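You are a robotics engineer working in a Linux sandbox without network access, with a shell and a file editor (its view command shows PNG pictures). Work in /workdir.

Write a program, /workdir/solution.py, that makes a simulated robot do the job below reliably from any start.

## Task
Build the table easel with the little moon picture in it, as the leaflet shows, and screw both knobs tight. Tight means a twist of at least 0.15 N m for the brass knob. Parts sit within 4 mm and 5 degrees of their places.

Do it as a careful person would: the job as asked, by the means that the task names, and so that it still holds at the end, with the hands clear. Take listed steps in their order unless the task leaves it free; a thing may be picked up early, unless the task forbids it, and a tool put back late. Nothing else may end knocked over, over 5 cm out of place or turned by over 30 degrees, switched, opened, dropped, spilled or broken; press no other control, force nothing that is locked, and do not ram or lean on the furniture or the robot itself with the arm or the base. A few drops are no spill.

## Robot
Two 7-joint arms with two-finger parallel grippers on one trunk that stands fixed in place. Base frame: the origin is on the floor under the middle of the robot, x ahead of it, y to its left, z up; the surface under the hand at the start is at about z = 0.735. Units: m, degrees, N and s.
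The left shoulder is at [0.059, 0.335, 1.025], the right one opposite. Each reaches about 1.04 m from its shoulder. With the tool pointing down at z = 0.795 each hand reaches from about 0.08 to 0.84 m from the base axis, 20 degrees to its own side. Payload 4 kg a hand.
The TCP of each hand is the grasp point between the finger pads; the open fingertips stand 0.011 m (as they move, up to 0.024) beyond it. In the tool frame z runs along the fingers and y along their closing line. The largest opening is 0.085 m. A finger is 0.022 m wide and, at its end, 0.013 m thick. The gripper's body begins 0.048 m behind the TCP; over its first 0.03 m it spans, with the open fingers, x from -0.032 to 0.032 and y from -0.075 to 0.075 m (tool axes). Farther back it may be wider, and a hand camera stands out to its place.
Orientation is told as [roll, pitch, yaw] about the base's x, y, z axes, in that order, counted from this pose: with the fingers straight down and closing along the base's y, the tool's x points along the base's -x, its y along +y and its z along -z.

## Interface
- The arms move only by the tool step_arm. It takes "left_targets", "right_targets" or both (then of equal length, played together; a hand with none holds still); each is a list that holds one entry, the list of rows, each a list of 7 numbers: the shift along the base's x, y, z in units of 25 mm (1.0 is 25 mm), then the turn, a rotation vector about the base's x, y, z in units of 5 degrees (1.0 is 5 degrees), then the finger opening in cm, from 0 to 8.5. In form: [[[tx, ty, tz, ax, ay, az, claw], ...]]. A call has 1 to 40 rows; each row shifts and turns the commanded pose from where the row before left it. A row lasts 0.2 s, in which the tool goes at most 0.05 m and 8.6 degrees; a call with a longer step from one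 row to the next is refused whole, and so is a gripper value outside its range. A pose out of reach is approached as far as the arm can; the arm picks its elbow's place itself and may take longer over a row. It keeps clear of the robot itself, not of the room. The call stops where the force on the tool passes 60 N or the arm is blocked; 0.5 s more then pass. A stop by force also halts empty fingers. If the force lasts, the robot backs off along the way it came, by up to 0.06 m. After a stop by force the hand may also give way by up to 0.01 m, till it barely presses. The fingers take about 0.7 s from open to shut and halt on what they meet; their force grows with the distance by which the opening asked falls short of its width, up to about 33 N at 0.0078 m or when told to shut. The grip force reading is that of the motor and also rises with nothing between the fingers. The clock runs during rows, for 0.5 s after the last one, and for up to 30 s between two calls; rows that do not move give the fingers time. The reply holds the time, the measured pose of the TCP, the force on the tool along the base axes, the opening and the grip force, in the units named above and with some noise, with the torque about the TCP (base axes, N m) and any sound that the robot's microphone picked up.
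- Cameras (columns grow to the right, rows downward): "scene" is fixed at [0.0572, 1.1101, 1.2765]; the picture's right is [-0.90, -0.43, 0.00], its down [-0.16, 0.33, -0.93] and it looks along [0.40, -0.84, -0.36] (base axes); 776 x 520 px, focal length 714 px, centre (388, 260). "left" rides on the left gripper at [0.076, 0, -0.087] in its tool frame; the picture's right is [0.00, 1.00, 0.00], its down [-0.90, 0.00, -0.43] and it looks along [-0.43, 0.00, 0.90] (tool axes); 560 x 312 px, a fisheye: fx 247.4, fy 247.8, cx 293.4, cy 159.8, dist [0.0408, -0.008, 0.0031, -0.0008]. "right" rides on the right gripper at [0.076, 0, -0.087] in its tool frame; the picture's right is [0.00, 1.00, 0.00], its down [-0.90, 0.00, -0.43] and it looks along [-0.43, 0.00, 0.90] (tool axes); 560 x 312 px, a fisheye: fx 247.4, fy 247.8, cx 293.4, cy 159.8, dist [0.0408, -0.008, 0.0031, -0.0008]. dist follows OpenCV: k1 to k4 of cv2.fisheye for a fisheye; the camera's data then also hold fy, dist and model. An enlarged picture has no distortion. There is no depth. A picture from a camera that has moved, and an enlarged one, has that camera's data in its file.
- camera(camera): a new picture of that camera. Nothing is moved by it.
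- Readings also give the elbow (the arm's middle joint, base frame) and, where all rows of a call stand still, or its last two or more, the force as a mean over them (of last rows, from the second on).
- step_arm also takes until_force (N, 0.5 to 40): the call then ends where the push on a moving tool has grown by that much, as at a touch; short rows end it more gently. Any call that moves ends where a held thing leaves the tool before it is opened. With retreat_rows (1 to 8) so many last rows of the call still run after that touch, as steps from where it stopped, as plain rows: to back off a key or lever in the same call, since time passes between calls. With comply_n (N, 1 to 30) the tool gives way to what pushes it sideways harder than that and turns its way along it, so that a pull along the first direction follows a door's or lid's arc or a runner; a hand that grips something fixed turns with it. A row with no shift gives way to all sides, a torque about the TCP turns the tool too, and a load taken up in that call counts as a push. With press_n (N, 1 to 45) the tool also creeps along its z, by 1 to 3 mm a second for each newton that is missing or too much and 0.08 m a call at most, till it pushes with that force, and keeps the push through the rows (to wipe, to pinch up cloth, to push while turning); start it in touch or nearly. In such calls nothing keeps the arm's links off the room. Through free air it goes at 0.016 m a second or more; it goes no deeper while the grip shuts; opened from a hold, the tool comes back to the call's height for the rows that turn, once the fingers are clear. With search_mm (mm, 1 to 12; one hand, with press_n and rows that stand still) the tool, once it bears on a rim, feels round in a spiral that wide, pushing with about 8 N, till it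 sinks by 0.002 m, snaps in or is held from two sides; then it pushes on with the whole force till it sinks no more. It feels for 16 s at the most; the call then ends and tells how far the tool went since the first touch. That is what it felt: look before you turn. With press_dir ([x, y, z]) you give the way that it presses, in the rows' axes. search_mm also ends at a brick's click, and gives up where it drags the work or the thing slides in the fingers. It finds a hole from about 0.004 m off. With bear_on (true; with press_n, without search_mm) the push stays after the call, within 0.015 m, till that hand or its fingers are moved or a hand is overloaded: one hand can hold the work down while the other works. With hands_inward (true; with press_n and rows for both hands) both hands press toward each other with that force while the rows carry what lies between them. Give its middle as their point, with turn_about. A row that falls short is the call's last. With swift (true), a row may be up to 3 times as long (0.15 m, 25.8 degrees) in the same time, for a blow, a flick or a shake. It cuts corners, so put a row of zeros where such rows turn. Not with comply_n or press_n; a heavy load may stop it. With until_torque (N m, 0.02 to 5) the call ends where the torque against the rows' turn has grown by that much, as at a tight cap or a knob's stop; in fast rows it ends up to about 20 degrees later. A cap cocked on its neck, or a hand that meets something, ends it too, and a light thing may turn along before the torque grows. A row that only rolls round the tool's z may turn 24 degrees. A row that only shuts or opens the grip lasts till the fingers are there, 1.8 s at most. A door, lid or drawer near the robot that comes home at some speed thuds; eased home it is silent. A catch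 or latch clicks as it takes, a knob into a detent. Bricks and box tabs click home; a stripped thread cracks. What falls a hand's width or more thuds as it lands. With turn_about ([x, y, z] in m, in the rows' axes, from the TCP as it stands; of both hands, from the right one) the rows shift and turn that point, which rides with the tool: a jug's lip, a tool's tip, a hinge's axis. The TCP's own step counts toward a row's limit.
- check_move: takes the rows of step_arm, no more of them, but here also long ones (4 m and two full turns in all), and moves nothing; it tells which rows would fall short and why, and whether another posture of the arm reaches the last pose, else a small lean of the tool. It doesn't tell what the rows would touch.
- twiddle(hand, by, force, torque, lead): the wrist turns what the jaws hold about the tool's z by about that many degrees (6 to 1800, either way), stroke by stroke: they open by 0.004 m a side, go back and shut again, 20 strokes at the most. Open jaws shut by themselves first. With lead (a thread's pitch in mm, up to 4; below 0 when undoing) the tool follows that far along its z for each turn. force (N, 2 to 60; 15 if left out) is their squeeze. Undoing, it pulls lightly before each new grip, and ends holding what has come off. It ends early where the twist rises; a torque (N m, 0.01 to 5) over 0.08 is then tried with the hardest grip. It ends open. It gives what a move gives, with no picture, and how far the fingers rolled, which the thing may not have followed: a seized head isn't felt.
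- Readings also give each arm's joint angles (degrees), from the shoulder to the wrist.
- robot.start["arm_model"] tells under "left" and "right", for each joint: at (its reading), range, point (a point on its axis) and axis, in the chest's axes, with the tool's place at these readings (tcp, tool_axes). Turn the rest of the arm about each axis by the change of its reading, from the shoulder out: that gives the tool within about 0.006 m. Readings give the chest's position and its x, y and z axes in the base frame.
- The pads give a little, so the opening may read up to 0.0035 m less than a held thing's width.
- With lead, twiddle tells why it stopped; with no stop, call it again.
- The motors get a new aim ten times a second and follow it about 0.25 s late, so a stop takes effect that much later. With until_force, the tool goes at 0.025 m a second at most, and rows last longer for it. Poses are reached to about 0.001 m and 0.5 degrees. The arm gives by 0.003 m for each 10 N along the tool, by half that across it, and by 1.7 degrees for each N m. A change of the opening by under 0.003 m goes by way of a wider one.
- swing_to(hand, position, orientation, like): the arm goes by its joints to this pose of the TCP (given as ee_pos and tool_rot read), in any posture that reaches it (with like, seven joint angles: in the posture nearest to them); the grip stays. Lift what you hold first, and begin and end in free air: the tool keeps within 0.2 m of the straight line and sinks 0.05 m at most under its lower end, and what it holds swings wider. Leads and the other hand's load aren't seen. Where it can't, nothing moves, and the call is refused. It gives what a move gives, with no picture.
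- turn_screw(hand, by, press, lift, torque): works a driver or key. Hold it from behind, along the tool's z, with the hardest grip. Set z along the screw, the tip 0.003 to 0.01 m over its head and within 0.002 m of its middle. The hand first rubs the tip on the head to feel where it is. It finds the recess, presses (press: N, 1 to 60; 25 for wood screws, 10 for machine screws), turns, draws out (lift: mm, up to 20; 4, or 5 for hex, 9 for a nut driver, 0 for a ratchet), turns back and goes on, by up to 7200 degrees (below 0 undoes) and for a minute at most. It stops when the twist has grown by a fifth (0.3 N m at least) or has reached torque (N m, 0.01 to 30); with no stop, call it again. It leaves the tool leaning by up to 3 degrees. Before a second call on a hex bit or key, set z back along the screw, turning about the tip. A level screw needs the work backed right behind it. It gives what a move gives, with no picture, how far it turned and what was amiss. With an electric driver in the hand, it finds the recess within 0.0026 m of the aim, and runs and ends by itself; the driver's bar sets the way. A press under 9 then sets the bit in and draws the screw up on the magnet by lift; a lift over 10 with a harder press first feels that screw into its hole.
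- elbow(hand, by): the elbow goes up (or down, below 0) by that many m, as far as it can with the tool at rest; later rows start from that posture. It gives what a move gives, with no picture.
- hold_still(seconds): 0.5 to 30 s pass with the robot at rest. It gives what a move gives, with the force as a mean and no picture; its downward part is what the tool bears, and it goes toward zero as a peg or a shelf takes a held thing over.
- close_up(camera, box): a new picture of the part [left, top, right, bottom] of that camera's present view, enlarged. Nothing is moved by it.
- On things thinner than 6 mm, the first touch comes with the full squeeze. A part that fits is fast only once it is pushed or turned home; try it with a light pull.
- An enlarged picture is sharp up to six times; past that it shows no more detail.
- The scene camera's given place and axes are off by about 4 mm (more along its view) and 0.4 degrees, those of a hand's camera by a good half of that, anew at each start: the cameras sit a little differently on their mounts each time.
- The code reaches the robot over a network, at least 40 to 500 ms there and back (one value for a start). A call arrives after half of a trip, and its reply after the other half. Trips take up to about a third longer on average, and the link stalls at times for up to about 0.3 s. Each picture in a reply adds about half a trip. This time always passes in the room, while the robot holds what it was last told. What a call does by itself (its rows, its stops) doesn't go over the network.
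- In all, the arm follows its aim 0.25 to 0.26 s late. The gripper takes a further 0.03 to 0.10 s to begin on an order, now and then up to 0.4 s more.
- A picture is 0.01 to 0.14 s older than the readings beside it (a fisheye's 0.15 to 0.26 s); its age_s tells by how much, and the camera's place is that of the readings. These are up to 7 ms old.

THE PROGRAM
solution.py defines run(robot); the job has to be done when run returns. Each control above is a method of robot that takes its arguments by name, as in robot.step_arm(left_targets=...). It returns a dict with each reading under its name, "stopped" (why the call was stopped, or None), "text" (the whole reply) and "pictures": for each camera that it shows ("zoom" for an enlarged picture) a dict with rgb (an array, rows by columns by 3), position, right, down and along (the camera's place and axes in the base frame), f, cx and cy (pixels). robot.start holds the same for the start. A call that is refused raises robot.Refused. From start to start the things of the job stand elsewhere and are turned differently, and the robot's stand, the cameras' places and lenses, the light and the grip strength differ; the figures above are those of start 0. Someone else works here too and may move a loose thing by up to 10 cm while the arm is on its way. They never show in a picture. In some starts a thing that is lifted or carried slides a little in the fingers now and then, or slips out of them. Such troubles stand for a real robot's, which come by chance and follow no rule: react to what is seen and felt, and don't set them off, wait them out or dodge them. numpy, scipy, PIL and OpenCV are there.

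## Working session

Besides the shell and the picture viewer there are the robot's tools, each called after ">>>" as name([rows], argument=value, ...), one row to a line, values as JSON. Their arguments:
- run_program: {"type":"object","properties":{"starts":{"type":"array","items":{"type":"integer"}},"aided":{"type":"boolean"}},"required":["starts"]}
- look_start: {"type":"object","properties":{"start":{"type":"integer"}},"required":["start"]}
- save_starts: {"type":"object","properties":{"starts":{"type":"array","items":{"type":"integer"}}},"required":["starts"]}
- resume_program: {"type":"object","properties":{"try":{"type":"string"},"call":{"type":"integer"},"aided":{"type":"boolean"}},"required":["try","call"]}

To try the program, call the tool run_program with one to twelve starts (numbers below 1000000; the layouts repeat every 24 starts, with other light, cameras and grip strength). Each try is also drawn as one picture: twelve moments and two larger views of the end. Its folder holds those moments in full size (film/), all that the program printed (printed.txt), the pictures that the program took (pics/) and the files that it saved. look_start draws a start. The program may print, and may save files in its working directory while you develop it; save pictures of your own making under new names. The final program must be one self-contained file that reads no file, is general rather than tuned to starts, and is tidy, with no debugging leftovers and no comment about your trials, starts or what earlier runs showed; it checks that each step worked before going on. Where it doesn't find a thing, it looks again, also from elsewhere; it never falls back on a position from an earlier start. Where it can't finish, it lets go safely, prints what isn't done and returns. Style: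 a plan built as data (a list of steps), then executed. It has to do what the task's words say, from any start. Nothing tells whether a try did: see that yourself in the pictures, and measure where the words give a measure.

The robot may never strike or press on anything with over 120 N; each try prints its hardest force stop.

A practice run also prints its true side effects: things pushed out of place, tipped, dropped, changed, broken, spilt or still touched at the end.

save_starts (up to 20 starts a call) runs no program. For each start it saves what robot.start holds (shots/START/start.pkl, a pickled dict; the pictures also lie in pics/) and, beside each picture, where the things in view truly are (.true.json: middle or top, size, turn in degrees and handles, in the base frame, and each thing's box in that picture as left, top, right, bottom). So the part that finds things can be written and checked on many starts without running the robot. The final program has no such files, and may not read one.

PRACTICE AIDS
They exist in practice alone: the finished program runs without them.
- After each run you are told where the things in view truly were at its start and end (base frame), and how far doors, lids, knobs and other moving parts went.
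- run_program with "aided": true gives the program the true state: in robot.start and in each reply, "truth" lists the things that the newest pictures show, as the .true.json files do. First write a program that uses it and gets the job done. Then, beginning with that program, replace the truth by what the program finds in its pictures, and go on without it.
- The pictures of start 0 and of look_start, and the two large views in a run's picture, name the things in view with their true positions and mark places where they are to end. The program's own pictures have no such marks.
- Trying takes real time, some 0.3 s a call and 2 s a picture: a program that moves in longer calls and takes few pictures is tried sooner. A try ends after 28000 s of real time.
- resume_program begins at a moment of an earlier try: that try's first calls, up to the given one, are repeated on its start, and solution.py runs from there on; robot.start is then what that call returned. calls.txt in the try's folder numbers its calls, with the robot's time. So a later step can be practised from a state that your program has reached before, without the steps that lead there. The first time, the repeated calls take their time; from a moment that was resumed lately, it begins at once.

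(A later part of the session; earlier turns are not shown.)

```bash
cd /workdir; cat src/70_mounting.py
```

```text
# ---------------------------------------------------------------- mounting

Fitting = namedtuple('Fitting', 'shape places settling turns way entry rise')
SAG = shift(z=-SOCKET_DEPTH / 2) @ spin(X, -0.65) @ shift(z=SOCKET_DEPTH / 2)
SHOULDER = MAST_LENGTH - SOCKET_DEPTH
THREAD = 0.005
LAST_SLIDE = 0.045  # The hand's camera would meet the masts, so the ledge slides the last of its way by itself.
PROBES = ((0, 1.6), (0, -1.6), (1.6, 0.6), (-1.6, 0.6), (0, 3.2), (0, -3.2))
FITTINGS = {fitting.shape: fitting for fitting in (
    Fitting(MAST, [shift(x, 0, -SOCKET_DEPTH) for x in MAST_X], SAG, (0, 90, 180, 270),
            [(0, 0, 0.075), (0, 0, 0.048)], SOCKET_DEPTH, 0.04),
    Fitting(LEDGE, [shift(0, 0.0008, LAST_SLIDE)], shift(z=-LAST_SLIDE), [0],
            [(0, 0, 0.175 - LAST_SLIDE), (0, 0, 0.157 - LAST_SLIDE)], SHOULDER - LAST_SLIDE, 0.04),
    Fitting(PICTURE, [SAG @ shift(0, -0.015, PLATE)], shift(y=0.0005), [0],
            [(0, -0.03, 0.04), (0, -0.005, 0.02)], 0.006, 0.045),
    Fitting(BAR, [SAG @ shift(z=SHOULDER - 0.006)], shift(y=0.0008), [0],
            [(0, 0, 0.06), (0, 0, 0.038)], STUD_LENGTH, 0.04),
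    Fitting(KNOB, [SAG @ shift(x, 0, SHOULDER + PLATE) for x in MAST_X], shift(z=THREAD), ALL_ROUND,
            [(0, 0, 0.045), (0, 0, 0.022)], STUD_LENGTH - PLATE, 0.04),
)}


def targets(fitting, base_pose, place):
    return [base_pose @ SEAT @ place @ spin(Z, turn) for turn in fitting.turns]


def workable(work, spare):
    """Whether, with the base where it is, each part can be brought to its place with so much reach to spare."""
    base_pose = work.one(BASE).pose
    built = BASE.boxes.at(base_pose)

    def can_put(arm, fitting, place):
        standing = work.room + built + (work.one(PICTURE).boxes() if fitting.shape in (MAST, LEDGE) else Boxes())
        puts = ((grip, placing(target, grip, fitting.way)) for grip in MOUNTING_GRIPS[fitting.shape]
                for target in targets(fitting, base_pose, place))
        return any(min(map(arm.slack, poses)) > spare and room_to_open(arm, grip, poses, standing)
                   for grip, poses in puts)

    for fitting in FITTINGS.values():
        spots = [part.middle for part in work.all(fitting.shape)]
        arms = [arm for arm in work.arms if all(arm.slack(frame(spot) @ DOWN) > 0.02 for spot in spots)]
        arms = arms or [work.arm_at(np.mean(spots, axis=0)[1])]
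        for place in far_first(fitting.places, base_pose, arms[0]):
            if not any(can_put(arm, fitting, place) for arm in arms):
                return False
            built += fitting.shape.boxes.at(base_pose @ SEAT @ fitting.settling @ place)
    return True


def far_first(places, base_pose, arm):
    return sorted(places, key=lambda place: -distance(base_pose @ place, frame(arm.shoulder)))


def choose_mounting(work, part):
    """A move that takes a loose part to a free place on the easel, or None."""
    base, fitting = work.one(BASE), FITTINGS[part.shape]
    ways_to_hold = holds(work, part, MOUNTING_GRIPS[part.shape], fitting.rise)
    return first(choose_move(work, part, ways_to_hold, targets(fitting, base.pose, place), fitting.way, place)
                 for place in far_first(free_places(work, part.shape), base.pose, work.arm_at(part.middle[1])))


def choose_staging(work, part):
    """A move that rights a part, or sets it, or the holder with it, where it can be mounted from; or None."""
    def suits():
        handy = work.arm_at(part.middle[1]).slack(frame(part.middle + 0.08 * Z) @ DOWN) > 0.015
        return handy and choose_mounting(work, part)

    if part.shape.laid(part.pose)[0]:
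        return choose_righting(work, part)
    return choose_shift(work, part.carrier or part, suits)


def see_easel(work, views, spread):
    return work.refit(work.one(BASE), views, spread, windows=COARSE if spread is ON_TABLE else MEDIUM)


def sits(work, part, in_base, views):
    """Whether the views show a part at this pose on the easel."""
    base = work.one(BASE)
    work.refit(base, views, (4, 4, 0.05, 0.02, 0.02, 3), windows=COARSE[1:])
    target, tilt = base.pose @ in_base, 0.02 if part.shape is KNOB else 2
    play = 5 if part.shape is PICTURE else 0
    guesses = [target @ shift(x * MM) for x in sorted({0, play, -play}, key=abs)] + [part.pose]
    middle = target @ frame(part.shape.middle)
    pose = best_fit(part.shape, guesses, views, work.screens(part), 1.0, spread=(2 + play, 2, 3, tilt, tilt, tilt),
                    pivot=middle, windows=MEDIUM)
    return (pose is not None and part.shape.near(pose, target, 3.5 * MM, 4)
            and not (play and abs(apply(inverse(middle) @ pose, part.shape.middle)[0]) > 2.5 * MM))


class Insertion:
    """A held part on its way into its place, with the other hand's camera watching."""

    def __init__(self, work, move):
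        self.work, self.fitting, self.move = work, FITTINGS[move.part.shape], move
        self.arm, self.part, self.watcher, self.base = move.arm, move.part, work.other(move.arm), work.one(BASE)
        self.in_base = inverse(self.base.pose) @ move.target
        self.settled = SEAT @ self.fitting.settling @ inverse(SEAT) @ self.in_base

    def tool_at(self, *offset):
        """The tool's pose that holds the part at an offset from its place."""
        return self.base.pose @ self.in_base @ shift(*offset) @ inverse(self.part.local)

    @property
    def height(self):
        """How high the part is over its place."""
        return (inverse(self.base.pose @ self.in_base) @ self.part.pose)[2, 3]

    def tool_over(self, height):
        """The tool's pose after a straight move along the way in, till the part is so high over its place."""
        up = self.move.target[:3, 2]
        return shift(*up * (height - self.height + (self.arm.pose - self.arm.aim)[:3, 3] @ up)) @ self.arm.aim

    def watch(self, merit=None):
        """A picture of the part and the easel; with a merit, from a new place that is good by it."""
        subjects = [self.part, self.base]
        if merit:
            put = self.base.pose @ self.in_base @ self.move.grip.pose
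            swept = Boxes.join(hand_boxes(OPEN).at(pose) for pose in (put, put @ STAND_OFF))
            self.work.aim(self.watcher, subjects, 0.33, (35, 50, 65), merit, keep_off=swept, aside=0.12)
        return self.work.picture(self.watcher, subjects)

    def watch_across(self, view):
        return self.watch(lambda sight: -1.5 * abs(sight @ view.pose[:3, 2]))

    def line_up(self):
        """Bring the part just over its place, measuring the easel and how the part sits in the fingers."""
        work, arm, part = self.work, self.arm, self.part
        watched = self.watch(lambda sight: 0.5 * abs(sight @ arm.pose[:3, 1]))
        self.measure([work.picture(arm, [part]), watched], ON_TABLE)
        work.settle(arm, self.tool_at(*self.fitting.way[0]))
        work.settle(arm, self.tool_at(*self.fitting.way[1]))
        views = [work.picture(arm, [part]), self.watch()]
        self.measure(views + [self.watch_across(views[-1])], NUDGED)
        work.settle(arm, self.tool_at(0, 0, self.fitting.way[1][2]))

    def measure(self, views, spread):
        """Fit the easel and the held part; where one is not plain to see, look from elsewhere."""
        for again in (True, True, False):
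            self.base.lost = not see_easel(self.work, views, spread)
            if not self.base.lost and self.measure_grip(views):
                return
            if again:
                views = [views[0], *views[2:], self.watch_across(views[-1])]
        self.part.lost = not self.base.lost
        raise Trouble(f'the {(self.base if self.base.lost else self.part).shape.name} is not plain to see')

    def measure_grip(self, views):
        """Fit the held part; it is to be gripped anew if it has slid so far that it cannot go in like that."""
        work, arm, part, grip = self.work, self.arm, self.part, self.move.grip
        before, seen = part.local, find_in_hand(work, arm, views)
        if not part.shape.near(part.local, inverse(grip.pose), 3.5 * MM, 7):
            poses = placing(self.base.pose @ self.in_base, grip._replace(pose=inverse(part.local)), self.fitting.way)
            if part.shape is KNOB or not room_to_open(arm, grip, poses, work.obstacles(arm)):
                raise Trouble(f'the {part.shape.name} has slid in the fingers')
        if part.shape is PICTURE:
            part.local = part.local @ shift(overhang(part.pose, views[0]))
            seen = work.refit(part, views, IN_HAND, arm.pose, windows=FINE[1:])
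        if part.shape is KNOB:
            part.local = before
            work.refit(part, views, SQUARE_IN_HAND, arm.pose, windows=FINE)
        return seen or part.shape is KNOB

    def press(self, path, force, **options):
        self.work.drive(self.arm, path, press_n=force, press_dir=(-self.move.target[:3, 2]).tolist(), **options)

    def rock(self, sunk):
        """Move the part round in small rings under a light push, for as long as that makes it sink."""
        for radius in (1.2, 1.8, 1.2, 1.8):
            height, axes = self.height, frame(axes=self.move.target[:3, :3])
            ring = [apply(axes @ spin(Z, angle), radius * MM * X) for angle in range(0, 361, 45)]
            self.press([shift(*offset) @ self.arm.aim for offset in ring] + [self.arm.aim], 3)
            if not sunk < self.height < height - MM:
                break

    def ease_in(self):
        """Feel round for the way in where the part has caught on a rim; True if it then sank.

        Only a mast is held firmly enough for the robot's own search; the others are set down anew a little aside.
        """
        work, arm, caught, sunk = self.work, self.arm, self.arm.aim, max(self.height - 0.012, 0.003)
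        if self.part.shape is MAST:
            self.press([arm.aim], 10, rest=2, search_mm=3)
            if self.height < sunk:
                work.drive(arm, glide(arm.aim, frame(arm.aim[:3, 3], caught[:3, :3]), angle=1.5))
            return self.height < sunk
        self.rock(sunk)
        for x, y in PROBES:
            if self.height > sunk:
                up, aside = (self.move.target[:3, :3] @ offset * MM for offset in ((0, 0, 2.5), (x, y, 2.5)))
                work.drive(arm, glide(arm.aim, shift(*up) @ caught) + [shift(*aside) @ caught], rest=2)
                work.feel(arm, self.tool_over(max(self.height - 0.008, 0.002)), 2.5, 0.0006)
                self.rock(sunk)
        return self.height < sunk

    def push_home(self):
        """Slide the part down to its place; True once it is there."""
        entry = self.fitting.entry
        stages = (entry + 0.003, 4, 0.005), (max(entry - 0.006, 0.002), 2.5, 0.0006), (0.002, 6, 0.004), (0.002, 6, 0.004)
        for height, force, pace in stages:
            if self.height > height + 2 * MM and self.work.feel(self.arm, self.tool_over(height), force, pace) > MM:
                if not self.ease_in():
                    return False
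        if self.height < 5 * MM and self.part.shape is not LEDGE:
            self.press([self.arm.aim], 10, rest=7)
        return abs(self.height) < 5 * MM

    def start_thread(self):
        """Set the knob on its stud and give it a first turn; True if it went on."""
        work, arm, entry = self.work, self.arm, self.fitting.entry
        work.park(self.watcher)
        roll(work, arm, -STROKE - arm.wrist, until_torque=0.3)
        above = apply(self.base.pose @ self.in_base, (entry + 0.003) * Z)
        work.settle(arm, shift(*above - self.part.pose[:3, 3]) @ arm.pose)
        if work.feel(arm, self.tool_over(0), 3, pace=0.0007) > entry - 0.002:
            work.drive(arm, [arm.aim], rest=2, press_n=8, search_mm=3)
        if self.height > entry - MM:
            return False
        work.drive(arm, [arm.aim @ shift(z=0.8 * MM)])
        roll(work, arm, STROKE - arm.wrist, until_torque=0.1)
        return True

    def carry_out(self):
        work, arm, part = self.work, self.arm, self.part
        work.go(arm, self.tool_at(*self.fitting.way[0]))
        for _ in range(3):
            self.line_up()
            if self.start_thread() if part.shape is KNOB else self.push_home():
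                break
            work.settle(arm, self.tool_over(self.fitting.way[1][2]))
            work.settle(arm, self.tool_at(*self.fitting.way[0]))
        else:
            raise Trouble(f'the {part.shape.name} does not go in')
        release(work, arm, self.move.grip, self.base)
        if not confirm(work, arm, part, self.settled, [self.watch()] if part.shape is not KNOB else []):
            part.put(part.pose, None)
            part.lost = True
            raise Trouble(f'the {part.shape.name} does not sit in its place')
        part.place = self.move.place


def confirm(work, arm, part, in_base, views):
    """Whether a part that the hand has just let go of sits on the easel, seen from several places if need be."""
    base = work.one(BASE)
    for leans in (None, (45, 60), (25,)):
        if leans:
            work.aim(arm, [part, base], 0.3, leans, lambda sight: -abs(sight @ views[-1].pose[:3, 2]))
        views = views + [work.picture(arm, [part, base])]
        if sits(work, part, in_base, views):
            part.local = in_base
            return True
    return False


# ---------------------------------------------------------------- the picture on the finished easel

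OFF_CENTRE = 2.5 * MM
ALONG_LEDGE = (4, 0.5, 0.5, 0.3, 0.3, 0.3)
EDGE_GRIPS = [grip for side in BOTH_WAYS
              for grip in pinches(spin(Z, side) @ shift(0.06, 0, 0.055) @ spin(Y, 90), 0.015, MIDDLE, BOTH_WAYS,
                                  (45, -45, 60, -60, 25, -25), beyond=0)]


def picture_offset(work, arm):
    """How far along the ledge the picture stands from its middle."""
    def face_on_and_new(sight):
        return abs(sight @ base.pose[:3, 1]) - sum(max(0.0, sight @ view.pose[:3, 2]) ** 4 for view in views)

    base, picture, views = work.one(BASE), work.one(PICTURE), []
    slides = [shift(x * MM) for x in (0, 4, -4, 8, -8)]
    for _ in range(4):
        work.aim(arm, [picture, base], 0.3, (35, 50, 65), face_on_and_new)
        views.append(work.picture(arm, [picture, base]))
        if len(views) > 1 and all(see_easel(work, views, spread)
                                  and work.refit(picture, views, ALONG_LEDGE, picture.pose, slides, FINE)
                                  for spread in (ON_TABLE, NUDGED)):
            return picture.local[0, 3]
    raise Trouble('the picture is not plain to see')


def slide_picture(work, way):
    """Pinch one side of the picture and slide it so far along the ledge."""
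    picture = work.one(PICTURE)
    hold = first(hold for hold in holds(work, picture, EDGE_GRIPS, 0.0)
                 if work.way(hold.arm, picture.pose @ hold.grip.pose @ STAND_OFF))
    if not hold:
        raise Trouble('the sides of the picture are out of reach')
    arm, pinch = hold.arm, picture.pose @ hold.grip.pose
    opening = room_to_open(arm, hold.grip, [pinch], work.obstacles(arm, picture))
    work.go(arm, pinch @ STAND_OFF)
    work.set_claw(arm, opening)
    work.settle(arm, pinch @ shift(z=-0.03))
    if work.feel(arm, pinch, 3) < 3 * MM:
        work.set_claw(arm, GENTLE)
        work.feel(arm, shift(*picture.pose[:3, 0] * way) @ arm.aim, 4, pace=0.001)
    open_and_leave(work, arm, opening)


# ---------------------------------------------------------------- the knobs

STROKE = 145
STEADYING = 7
TIGHT, TIGHT_ENOUGH = 0.23, 0.185
TURNED_ALONG = [spin(Z, -angle) for angle in range(0, 48, 4)]


def roll(work, arm, angle, pace=10, **options):
    """Turn the hand about its own axis; returns why it was stopped, if it was."""
    angles = np.linspace(0, angle, 2 + int(abs(angle) / pace))[1:]
    return work.drive(arm, [arm.aim @ spin(Z, a) for a in angles], rest=0, **options)


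def regrip(work, arm, seated, wrist):
    """Let go of the knob, turn the last joint back to an angle and grip again, well above the bar."""
    work.drive(arm, [arm.pose], rest=0)
    work.set_claw(arm, 0.036)
    if arm.has_sunk(arm.joints):
        work.order(arm, 'elbow', arm.aim, hand=arm.name, by=0.4)
    work.settle(arm, arm.pose @ shift(z=(inverse(arm.pose) @ seated)[2, 3] - 0.004))
    if arm.wrist > wrist + 20:
        roll(work, arm, wrist - arm.wrist, until_torque=0.3)
    work.set_claw(arm, 0.0)
    if arm.width < 0.02:
        raise Trouble('the knob is not between the fingers')


def tighten(work, arm, seated, earlier):
    """Turn a knob on in small steps, reading the twist after each; True once it is tight.

    The hand presses on the knob meanwhile, so that the easel does not turn along. Where the fingers slip
    round the knob short of TIGHT, the highest twists of this and the earlier grips count.
    """
    for _ in range(4):
        regrip(work, arm, seated, 0)
        work.drive(arm, [arm.aim], rest=5, press_n=STEADYING)
        twists = [0.0] * 4
        while (inverse(arm.pose) @ seated)[2, 3] > 0 and arm.wrist < 120 and sum(np.greater(twists, TIGHT_ENOUGH)) < 8:
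            roll(work, arm, 8 if np.mean(twists[-2:]) < 0.08 else 3, press_n=STEADYING)
            twists.append(-arm.torque @ arm.pose[:3, 2])
            if np.mean(twists[-3:]) > TIGHT:
                return True
        earlier += twists
        if np.mean(sorted(earlier)[-5:]) > TIGHT_ENOUGH:
            return True
        if len(twists) > 10 and np.mean(twists[-4:]) < 0.07:
            break
    return False


def run_down(work, arm, seated):
    """Turn a knob down its thread, more slowly toward its end, and then tight."""
    twists = []
    for stroke in range(1, 19):
        regrip(work, arm, seated, -STROKE)
        if roll(work, arm, STROKE - arm.wrist, 10 if stroke < 7 else 5, until_torque=0.08) or stroke % 9 == 0:
            if tighten(work, arm, seated, twists):
                return
    raise Trouble('the knob does not come tight')
```

```bash
cd /workdir; cat src/50_handling.py
```

```text
# ---------------------------------------------------------------- grips and carrying

Grip = namedtuple('Grip', 'pose width cost')
Hold = namedtuple('Hold', 'cost arm grip rise')
Move = namedtuple('Move', 'arm part grip rise target way place')
STAND_OFF = shift(z=-0.06)
LIFT = 0.012
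GENTLE = 0.007
IN_HAND = (2, 0.8, 2, 0.5, 2, 0.5)
SQUARE_IN_HAND = (2, 0.4, 0.5, 0.02, 0.02, 0.02)
SMALL_SLIPS = [shift(x * MM, 0, z * MM) @ spin(Y, turn) for x, z, turn in (
    (0, 0, 0), (8, 0, 0), (-8, 0, 0), (0, 7, 0), (0, 0, 8), (0, 0, -8))]
WIDE_SLIPS = [shift(x * MM, 0, z * MM) @ about(0.015 * Z, spin(Y, turn))
              for turn in (0, 9, -9, 18, -18, 27, -27, 36, -36) for x in (0, 8, -8, 16, -16) for z in (0, 7, 14)]


def pinches(floor, width, spots, turns, leans, low=0.002, beyond=0.007):
    """Grips in a part's frame. The fingertips end `low` over a floor frame, around a spot (x, y, cost) of it.

    At turn 0 they close along the floor's y, with the camera toward -x; a lean above 0 raises the camera.
    Leaning fingers reach up to `beyond` past the spot.
    """
    grips = []
    for (x, y, cost), turn, (rank, lean) in itertools.product(spots, turns, enumerate(leans)):
        tip = shift(-np.clip(lean * 0.0003, -beyond, beyond), 0, low + 0.011 * abs(np.sin(np.radians(lean))))
        pose = floor @ shift(x, y) @ spin(Z, turn) @ tip @ spin(Y, lean) @ DOWN @ shift(z=-fingertip(width))
        grips.append(Grip(pose, width, cost + 0.1 * rank))
    return grips


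def slat_grips(*sections):
    """Grips across a slat, whichever way up it lies; a section is (roll, middle, floor, width), in mm."""
    return [grip for roll, y, z, width in sections
            for grip in pinches(spin(X, roll) @ shift(0, y * MM, z * MM), width * MM, MIDDLE + ENDS, BOTH_WAYS,
                                (0, 15, -15, 30, -30, 45, 58))]


def knob_grips():
    """Grips for a knob that stands or lies, and slanting ones that turn it from the one way to the other."""
    on_side, on_dome = (inverse(rest) for _, rest in KNOB.rests[1:])
    grips = pinches(np.eye(4), KNOB_WIDTH, CENTRE, ALL_ROUND, (0, 20, -20, 35, -35, 50))
    grips += pinches(on_dome, KNOB_WIDTH, CENTRE, ALL_ROUND, (0,))
    for turn in ALL_ROUND:
        grips += pinches(spin(Z, turn) @ on_side, KNOB_WIDTH, [(0.006, 0, 0)], BOTH_WAYS, (0,))
    for floor, (leans, beyond) in itertools.product((shift(z=-KNOB_DROP), on_dome),
                                                    (((55, 62), 0.005), ((-35, -28), 0.002))):
        grips += pinches(floor, KNOB_WIDTH, [(0, 0, 0.3)], ALL_ROUND, leans, beyond=beyond)
    return grips


BOTH_WAYS = (0, 180)
KNOB_WIDTH, KNOB_DROP = 0.0255, 0.004
CENTRE = [(0, 0, 0)]
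MIDDLE = [(0, 0, 0), (0.02, 0, 0.2), (-0.02, 0, 0.2)]
ENDS = [(0.05, 0, 1), (-0.05, 0, 1)]
ALONG_MAST = [(0.1, 0, 0), (0.085, 0, 0.15), (0.12, 0, 0.15), (0.14, 0, 0.4), (0.07, 0, 0.5)]
MOUNTING_GRIPS = {
    MAST: pinches(inverse(MAST.rest), 0.014, ALONG_MAST, [180], (-25, -12, 0, 10))
    + pinches(inverse(MAST.rest), 0.014, ALONG_MAST, [0], (25, 12, 0, 40, -10)),
    LEDGE: pinches(shift(y=-0.0075), 0.043, CENTRE, BOTH_WAYS, (0,), low=0.0012),
    PICTURE: pinches(shift(z=0.086), 0.015, MIDDLE, BOTH_WAYS, (0, 15, -15)),
    BAR: pinches(shift(y=-0.0075), 0.043, MIDDLE, BOTH_WAYS, (0, 15, -15, 30, -30)),
    KNOB: pinches(np.eye(4), KNOB_WIDTH, CENTRE, ALL_ROUND, (0,)),
}
SHIFTING_GRIPS = {
    BASE: pinches(SEAT @ shift(z=-0.027), 0.034, CENTRE, BOTH_WAYS, (0, 20, -20)),
    MAST: pinches(inverse(MAST.rest), 0.014, [(x, 0, 9 * abs(x - 0.085)) for x in (0.085, 0.05, 0.12, 0.02, 0.145)],
                  BOTH_WAYS, (0, 25, -25, 50)),
    LEDGE: (slat_grips((0, -7.5, 0, 43), (180, 7.5, -9, 43), (-90, -6, -8, 12), (90, 9, 7, 18))
            + pinches(shift(0, -0.0265, PLATE), 0.005, [(0, 0, 2)], BOTH_WAYS, (0,), low=0.0006)),
    PICTURE: MOUNTING_GRIPS[PICTURE],
    HOLDER: (pinches(np.eye(4), 0.08, [(0, -0.029, 0)], [-90], (50, 60))
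             + pinches(np.eye(4), 0.08, [(0, -0.029, 0.1)], [90], (-30, -22, -38))),
    BAR: slat_grips((0, -7.5, 0, 43), (180, 7.5, -18, 43), (-90, -9, -8, 18), (90, 9, 7, 18)),
    KNOB: knob_grips(),
}
FOOT_GRIPS = pinches(np.eye(4), 0.026, [(x, y, 0) for x in (-0.066, 0.066) for y in (0.066, -0.036)], (90, -90),
                     (0, 20, -20, 35, -35, 50), low=0.0015, beyond=0.004)


def picking(part_pose, grip, rise):
    pick = part_pose @ grip.pose
    return [pick @ STAND_OFF, pick, *(change @ pick for change in rise)]


def placing(target, grip, way):
    put = target @ grip.pose
    return [target @ shift(*offset) @ grip.pose for offset in way] + [put, put @ STAND_OFF]


def room_to_open(arm, grip, poses, obstacles):
    """How wide the fingers have room to open at all of these poses; 0 if there is no room or no reach."""
    if all(arm.strain(pose) < np.inf for pose in poses):
        for opening in (min(OPEN, grip.width + 0.018), min(OPEN, grip.width + 0.008)):
            hand = hand_boxes(opening) + finger_boxes(grip.width)
            if all(hand.at(pose).gap(obstacles, 0.01) > 0.4 * MM for pose in poses):
                return opening
    return 0


def lifting(work, part, height):
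    """The changes of pose by which a part is taken up; one that has caught on the easel is levelled and drawn off."""
    if caught_at(work, part.shape, part.pose) is None:
        return [shift(z=height if part.carrier or part.shape.lies_flat(part.pose) else 0.04)]
    seat, axis = work.one(BASE).pose @ SEAT, part.pose[:3, 2]
    up = seat[:3, 2]
    level = shift(*up * MAST_X[1] * np.linalg.norm(cross(axis, up))) @ about(part.middle, tipping(axis, up))
    fitting = FITTINGS[part.shape]
    rest = fitting.places[0][2, 3] + fitting.way[0][2] - (inverse(seat) @ level @ part.pose)[2, 3]
    return [level, shift(*up * max(rest, LIFT)) @ level]


def holds(work, part, grips, height=LIFT):
    """The ways to take hold of a part and lift it, the best first; none if something lies on it."""
    load, rise, found = work.load(part), lifting(work, part, height), []
    lying, raised = (load.at(shift(z=up) @ part.pose).gap(work.solids(part)) for up in (0, min(height, 0.008)))
    if part.carrier is None and len(rise) == 1 and raised < min(lying, 0) - 2 * MM:
        return found
    for arm in work.arms:
        obstacles = work.obstacles(arm, part)
        for grip in grips:
            picks = picking(part.pose, grip, rise)
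            opening = room_to_open(arm, grip, picks, obstacles)
            if opening and hand_boxes(opening).at(grip.pose).gap(load) > 0:
                cost = (grip.cost + 0.3 * (opening < min(OPEN, grip.width + 0.01)) + max(map(arm.strain, picks))
                        + distance(arm.pose, picks[1]) + angle_between(arm.pose, picks[1]) / 900)
                found.append(Hold(cost, arm, grip, rise))
    return sorted(found, key=lambda hold: hold.cost)


def shifting_holds(work, part):
    """The ways to take hold of a part in order to set it down elsewhere; if need be, with the fingertips alone."""
    grips = SHIFTING_GRIPS[part.shape]
    return first(holds(work, part, [grip._replace(pose=grip.pose @ shift(z=-back)) for grip in grips])
                 for back in (0, 0.005)) or []


def choose_move(work, part, ways_to_hold, targets, way, place=None, suits=lambda target: True):
    """The easiest way to carry a part to one of the targets, rehearsed from end to end, or None."""
    obstacles, options = {arm: work.obstacles(arm, part) for arm in work.arms}, []
    for (cost, arm, grip, rise), target in itertools.product(ways_to_hold, targets):
        cost += max(map(arm.strain, placing(target, grip, way))) + angle_between(part.pose, target) / 400
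        if cost < np.inf:
            options.append((cost, Move(arm, part, grip, rise, target, way, place)))
    roomy = (move for _, move in sorted(options, key=lambda option: option[0])
             if room_to_open(move.arm, move.grip, placing(move.target, move.grip, way), obstacles[move.arm]))
    return first(move for move in itertools.islice(roomy, 16)
                 if suits(move.target) and rehearse_move(move, work.load(part), obstacles[move.arm]))


def rehearse_move(move, load, obstacles):
    arm, hand = move.arm, hand_boxes(move.grip.width)
    picks, puts = picking(move.part.pose, move.grip, move.rise), placing(move.target, move.grip, move.way)

    def straight(joints, poses):
        path = [pose for a, b in zip(poses, poses[1:]) for pose in glide(a, b)]
        return rehearse(arm, joints, path, hand, obstacles, 0)

    found = route(arm, arm.pose, arm.joints, picks[0], hand_boxes(OPEN), obstacles + load.at(move.part.pose))
    joints = found and straight(found[1], picks)
    laden = hand + load.at(inverse(move.grip.pose))
    found = joints is not None and route(arm, picks[-1], joints, puts[0], laden, obstacles)
    return bool(found) and straight(found[1], puts) is not None


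def free_sites(work, part, stance, turns):
    """Poses on the table where a part would rest clear of everything; near, roomy ones in easy reach first."""
    load, others = work.load(part), work.solids(part) + work.room.at(shift(z=-0.02))
    if work.holder_home is not None and part.shape is not HOLDER:
        others += HOLDER.boxes.at(work.holder_home)
    here, options, taken = apply(stance, part.shape.middle) * (1, 1, 0) + TABLE_Z * Z, [], []
    spots = table_grid(((work.edge + 0.03, work.edge + 0.32), (-0.4, 0.45)), 0.02, 0).reshape(-1, 3)
    for spot, (rank, turn) in itertools.product(spots, enumerate(turns)):
        pose = frame(spot) @ spin(Z, turn) @ frame(-here) @ stance
        gap = load.at(pose).gap(others, 0.06)
        if gap > 0.007 and load.at(pose).corners()[..., 0].min() > work.edge + 0.012:
            slack = work.arm_at(spot[1]).slack(frame(spot + 0.12 * Z) @ DOWN)
            cost = np.linalg.norm(spot - here) + 0.1 * rank / len(turns) - 1.5 * gap + 4 * max(0.0, 0.03 - slack)
            options.append((cost, pose))
    for _, pose in sorted(options, key=lambda option: option[0]):
        apart = max(0.025, 0.3 * distance(pose, stance))
        if all(distance(pose, other) > apart or angle_between(pose, other) > 10 for other in (part.pose, *taken)):
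            taken.append(pose)
            yield pose


def choose_carry(work, part, site, ways_to_hold=None):
    """A move that stands a loose part at a site on the table, or None."""
    ways_to_hold = ways_to_hold or shifting_holds(work, part)
    return choose_move(work, part, ways_to_hold, [site], [LIFT * site[2, :3]])


def choose_shift(work, part, suits, turns=None):
    """A move that stands a loose part at some free site where `suits()` holds, or None."""
    def suitable(site):
        with part.supposed_at(site):
            return suits()

    turns = turns or {HOLDER: [0, 15, -15], KNOB: [0, 90]}.get(part.shape, [0, 45, -45, 90, -90, 180])
    ways_to_hold = shifting_holds(work, part)
    sites = free_sites(work, part, part.shape.laid(part.pose)[1], turns) if ways_to_hold else ()
    sites = filter(suitable, itertools.islice(sites, 100))
    return first(choose_carry(work, part, site, ways_to_hold) for site in itertools.islice(sites, 12))


def tumbles(work, part):
    """The ways to hold a part and turn it a quarter nearer to its usual rest, each with the pose that it then has."""
    turns = part.shape.laid(part.pose)[0]
    for hold, quarter in itertools.product(shifting_holds(work, part), (90, -90)):
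        fewer, stance = part.shape.laid(part.pose @ hold.grip.pose @ spin(Y, quarter) @ inverse(hold.grip.pose))
        if fewer < turns and (stance @ hold.grip.pose)[2, 2] < -0.4:
            yield hold, shift(z=KNOB_DROP * (part.shape is KNOB and not fewer)) @ stance


def choose_righting(work, part):
    """A move that brings a part which has fallen over nearer to its usual rest, or None."""
    def leads_on(site):
        with part.supposed_at(site):
            return part.shape.laid(site)[0] == 0 or first(tumbles(work, part))

    def tumble(hold, stance):
        sites = list(itertools.islice(free_sites(work, part, stance, ALL_ROUND), 240))
        return choose_move(work, part, [hold], sites, [LIFT * stance[2, :3]], suits=leads_on)

    return (first(itertools.starmap(tumble, itertools.islice(tumbles(work, part), 8)))
            or choose_shift(work, part, lambda: first(tumbles(work, part))))


def make_room(work, wanted, bystanders):
    """A move that takes one of these parts out of the way of a wanted move; that move itself if none is in its way."""
    arm, load = wanted.arm, work.load(wanted.part)
    poses = picking(wanted.part.pose, wanted.grip, wanted.rise) + placing(wanted.target, wanted.grip, wanted.way)
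    needed = Boxes.join(hand_boxes(OPEN).at(pose) for pose in poses) + load.at(wanted.target)

    def spares(part):
        with work.without([other for other in bystanders if other is not part]):
            obstacles = work.obstacles(arm, wanted.part)
        return (work.load(part).at(part.pose).gap(load.at(wanted.target)) > 0.007
                and room_to_open(arm, wanted.grip, poses, obstacles) and rehearse_move(wanted, load, obstacles))

    in_the_way = [part for part in bystanders if not spares(part)]
    return first(choose_shift(work, part, lambda: part.boxes().gap(needed) > 0.025 and spares(part))
                 for part in in_the_way) if in_the_way else wanted


def choose_clearing(work, subject, choose):
    """A move that sets aside a part which keeps `choose` from finding a move for the subject, or None."""
    bystanders = sorted((part for part in work.loose() if not subject.rides(part)),
                        key=lambda part: part.boxes().gap(subject.boxes(), 0.3) + 0.2 * (part.shape is HOLDER))
    for count in range(1, len(bystanders) + 1):
        with work.without(bystanders[:count]):
            wanted = choose()
        if wanted:
            return make_room(work, wanted, bystanders[:count])
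    return None


def choose_slide(work, suits):
    """A move that slides the easel by one of its feet, along an arc, to a site where `suits()` holds; or None."""
    base = work.one(BASE)
    easel, ways_to_hold = work.load(base).at(base.pose), holds(work, base, FOOT_GRIPS, 0.0)
    around = [part.boxes() for part in work.parts if not part.rides(base)] + [work.room.at(shift(z=-0.008))]
    margins = [min(0.004, easel.gap(thing) - MM) for thing in around]

    def slide_to(site):
        whole_way = logm(site @ inverse(base.pose)).real
        arc = [expm(share * whole_way) for share in np.linspace(0, 1, 11)[1:]]
        if any(easel.at(change).gap(thing) < margin for change in arc for thing, margin in zip(around, margins)):
            return None
        move = choose_move(work, base, [hold._replace(rise=arc) for hold in ways_to_hold], [site], [])
        with base.supposed_at(site):
            return move and suits() and move

    sites = free_sites(work, base, BASE.laid(base.pose)[1], (0, 30, -30, 60, -60, 90, -90)) if ways_to_hold else ()
    return first(slide_to(shift(z=0.5 * MM) @ site) for site in itertools.islice(sites, 300))


def lies_elsewhere(work, part, views, spread, pivot=None):
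    """Whether the views show plainly that a long part is somewhere else along its own length than was thought."""
    def rated(slide):
        pose = fit(shape, part.pose @ frame(slide * shape.lengthwise), views, screens, spread, pivot, MEDIUM)
        return support(shape, pose, views, screens, 0.8)

    if part.shape not in (MAST, LEDGE, PICTURE, BAR):
        return False
    shape, screens = work.whole(part), work.screens(part)
    evidence, share = rated(0)
    return share < 0.35 or max(rated(side * cm / 100)[0] for side in (-1, 1) for cm in range(2, 10)) > evidence + 6


def check_loose(work, part, views, spread):
    """Fit a part that is about to be gripped; it counts as lost if it is not about where it was."""
    picture = work.one(PICTURE)
    if part is picture:
        seen = work.refit(part, views, (6, 6, 0.3, 3, 0.1, 4), part.pose, windows=COARSE[1:])
    else:
        seen = work.refit(part, views, spread, windows=MEDIUM)
    seen = seen and not lies_elsewhere(work, part, views, spread)
    if not seen and picture.carrier is part and work.refit(picture, views, spread, windows=MEDIUM):
        find_holder(work, views)
    elif not seen:
        part.lost = True
        raise Trouble(f'the {part.shape.name} is no longer where it was')


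def find_in_hand(work, arm, views):
    """Measure how the held part sits in the fingers, also if it has slid far; 0 if that is not plain to see."""
    part = work.held(arm)
    if part.shape is KNOB:
        views = views[:1]
        share = work.refit(part, views, SQUARE_IN_HAND, arm.pose, windows=FINE)
        if share > 0.82:
            return share
    share = work.refit(part, views, IN_HAND, arm.pose, SMALL_SLIPS, MEDIUM)
    return share if share > 0.7 else work.refit(part, views, IN_HAND, arm.pose, WIDE_SLIPS, MEDIUM) or share


def pick_up(work, move):
    """Look at the part from near by, grip it and lift it."""
    arm, part, grip = move.arm, move.part, move.grip
    riders = [other for other in work.parts if other.rides(part)]
    work.aim(arm, riders, 0.26, (10, 25, 40), like=part.pose @ grip.pose)
    check_loose(work, part, [work.picture(arm, riders)], (6, 6, 0.05, 0.02, 0.02, 4))
    work.go(arm, part.pose @ grip.pose @ STAND_OFF)
    check_loose(work, part, [work.picture(arm, riders)], (1.5, 1.5, 0.05, 0.02, 0.02, 0.7))
    if part.shape is HOLDER and work.holder_home is None:
        work.holder_home = part.pose
    pick = part.pose @ grip.pose
    opening = room_to_open(arm, grip, [pick], work.obstacles(arm, part))
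    if not opening:
        raise Trouble(f'there is no room to grip the {part.shape.name}')
    work.set_claw(arm, opening)
    work.settle(arm, pick @ shift(z=-0.035))
    blocked = work.feel(arm, pick, 6) > 3 * MM
    if not blocked:
        work.set_claw(arm, GENTLE if part.shape is PICTURE else 0.0)
    miss = (inverse(arm.pose) @ pick)[:3, 3] * (1, 0, 1)
    part.origin = part.pose, part.carrier, grip
    part.put(arm.pose @ frame(miss) @ inverse(grip.pose), arm)
    if (blocked or not 0.6 * grip.width < arm.width < grip.width + 2 * MM
            or lies_elsewhere(work, part, [work.picture(arm, [part])], IN_HAND, arm.pose)):
        part.put(*part.origin[:2])
        part.lost = True
        arm.missed.append(pick)
        open_and_leave(work, arm, opening)
        raise Trouble(f'the fingers did not close on the {part.shape.name} as they should')
    work.gripped[arm] = arm.width
    stops = [arm.aim, *(change @ arm.aim for change in move.rise)]
    work.drive(arm, [pose for a, b in zip(stops, stops[1:]) for pose in glide(a, b, step=0.012, angle=1.5)], rest=0)


def open_and_leave(work, arm, opening):
    """Ease off, open the fingers and draw the hand back."""
    work.drive(arm, [arm.pose], rest=0)
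    work.set_claw(arm, opening)
    work.drive(arm, glide(arm.aim, arm.aim @ STAND_OFF, step=0.015))


def release(work, arm, grip, carrier=None):
    opening = room_to_open(arm, grip, [arm.pose], work.obstacles(arm)) or min(OPEN, grip.width + 0.008)
    work.let_go(arm, carrier)
    open_and_leave(work, arm, opening)


def set_down(work, arm, grip, site, height=LIFT, carrier=None):
    """Stand the held part at a site, coming from so high above it and allowing for how it sits in the fingers."""
    part = work.held(arm)
    held_as, hover = part.local, shift(z=height) @ site
    work.go(arm, hover @ inverse(held_as))
    find_in_hand(work, arm, [work.picture(arm, [part])])
    if part.shape.near(part.local, held_as, 3 * MM, 2.5):
        part.local = held_as
    elif found := work.way(arm, hover @ inverse(part.local)):
        work.travel(arm, found[0])
    put = shift(z=-height) @ arm.aim
    if not work.feel(arm, shift(z=0.005) @ put, 3):
        work.feel(arm, shift(z=-0.003) @ put, 2, pace=0.001)
    release(work, arm, grip, carrier)
    part.pose = site if carrier else part.shape.laid(site)[1]


def put_back(work, arm):
    """Return the held part to where it was taken from; if that is no free place on the table, to one that is."""
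    part = work.held(arm)
    origin, carrier, grip = part.origin
    if part.shape is PICTURE:
        return set_down(work, arm, grip, origin, 0.04, carrier)
    stance, obstacles = part.shape.laid(origin)[1], work.obstacles(arm)
    free = part.shape.lies_flat(origin) and work.load(part).at(origin).gap(work.solids(part)) > -MM
    for site in itertools.chain([stance] if free else [], itertools.islice(free_sites(work, part, stance, ALL_ROUND), 240)):
        hover = shift(z=LIFT) @ site @ inverse(part.local)
        if room_to_open(arm, grip, [hover, hover @ STAND_OFF], obstacles) and work.way(arm, hover):
            return set_down(work, arm, grip, site)
    raise Trouble(f'there is no place to put the {part.shape.name} down')


def carry(work, move):
    """Set a part elsewhere. A move with no way down to its target is a slide, after which what leaned on it is sought."""
    part = move.part
    leaning = [other for other in work.loose() if other is not part and other.boxes().gap(work.load(part).at(part.pose)) < 3 * MM]
    pick_up(work, move)
    if move.way:
        set_down(work, move.arm, move.grip, move.target)
    else:
        release(work, move.arm, move.grip)
        part.pose = part.shape.laid(part.pose)[1]
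    for other in leaning:
        other.lost = True
```

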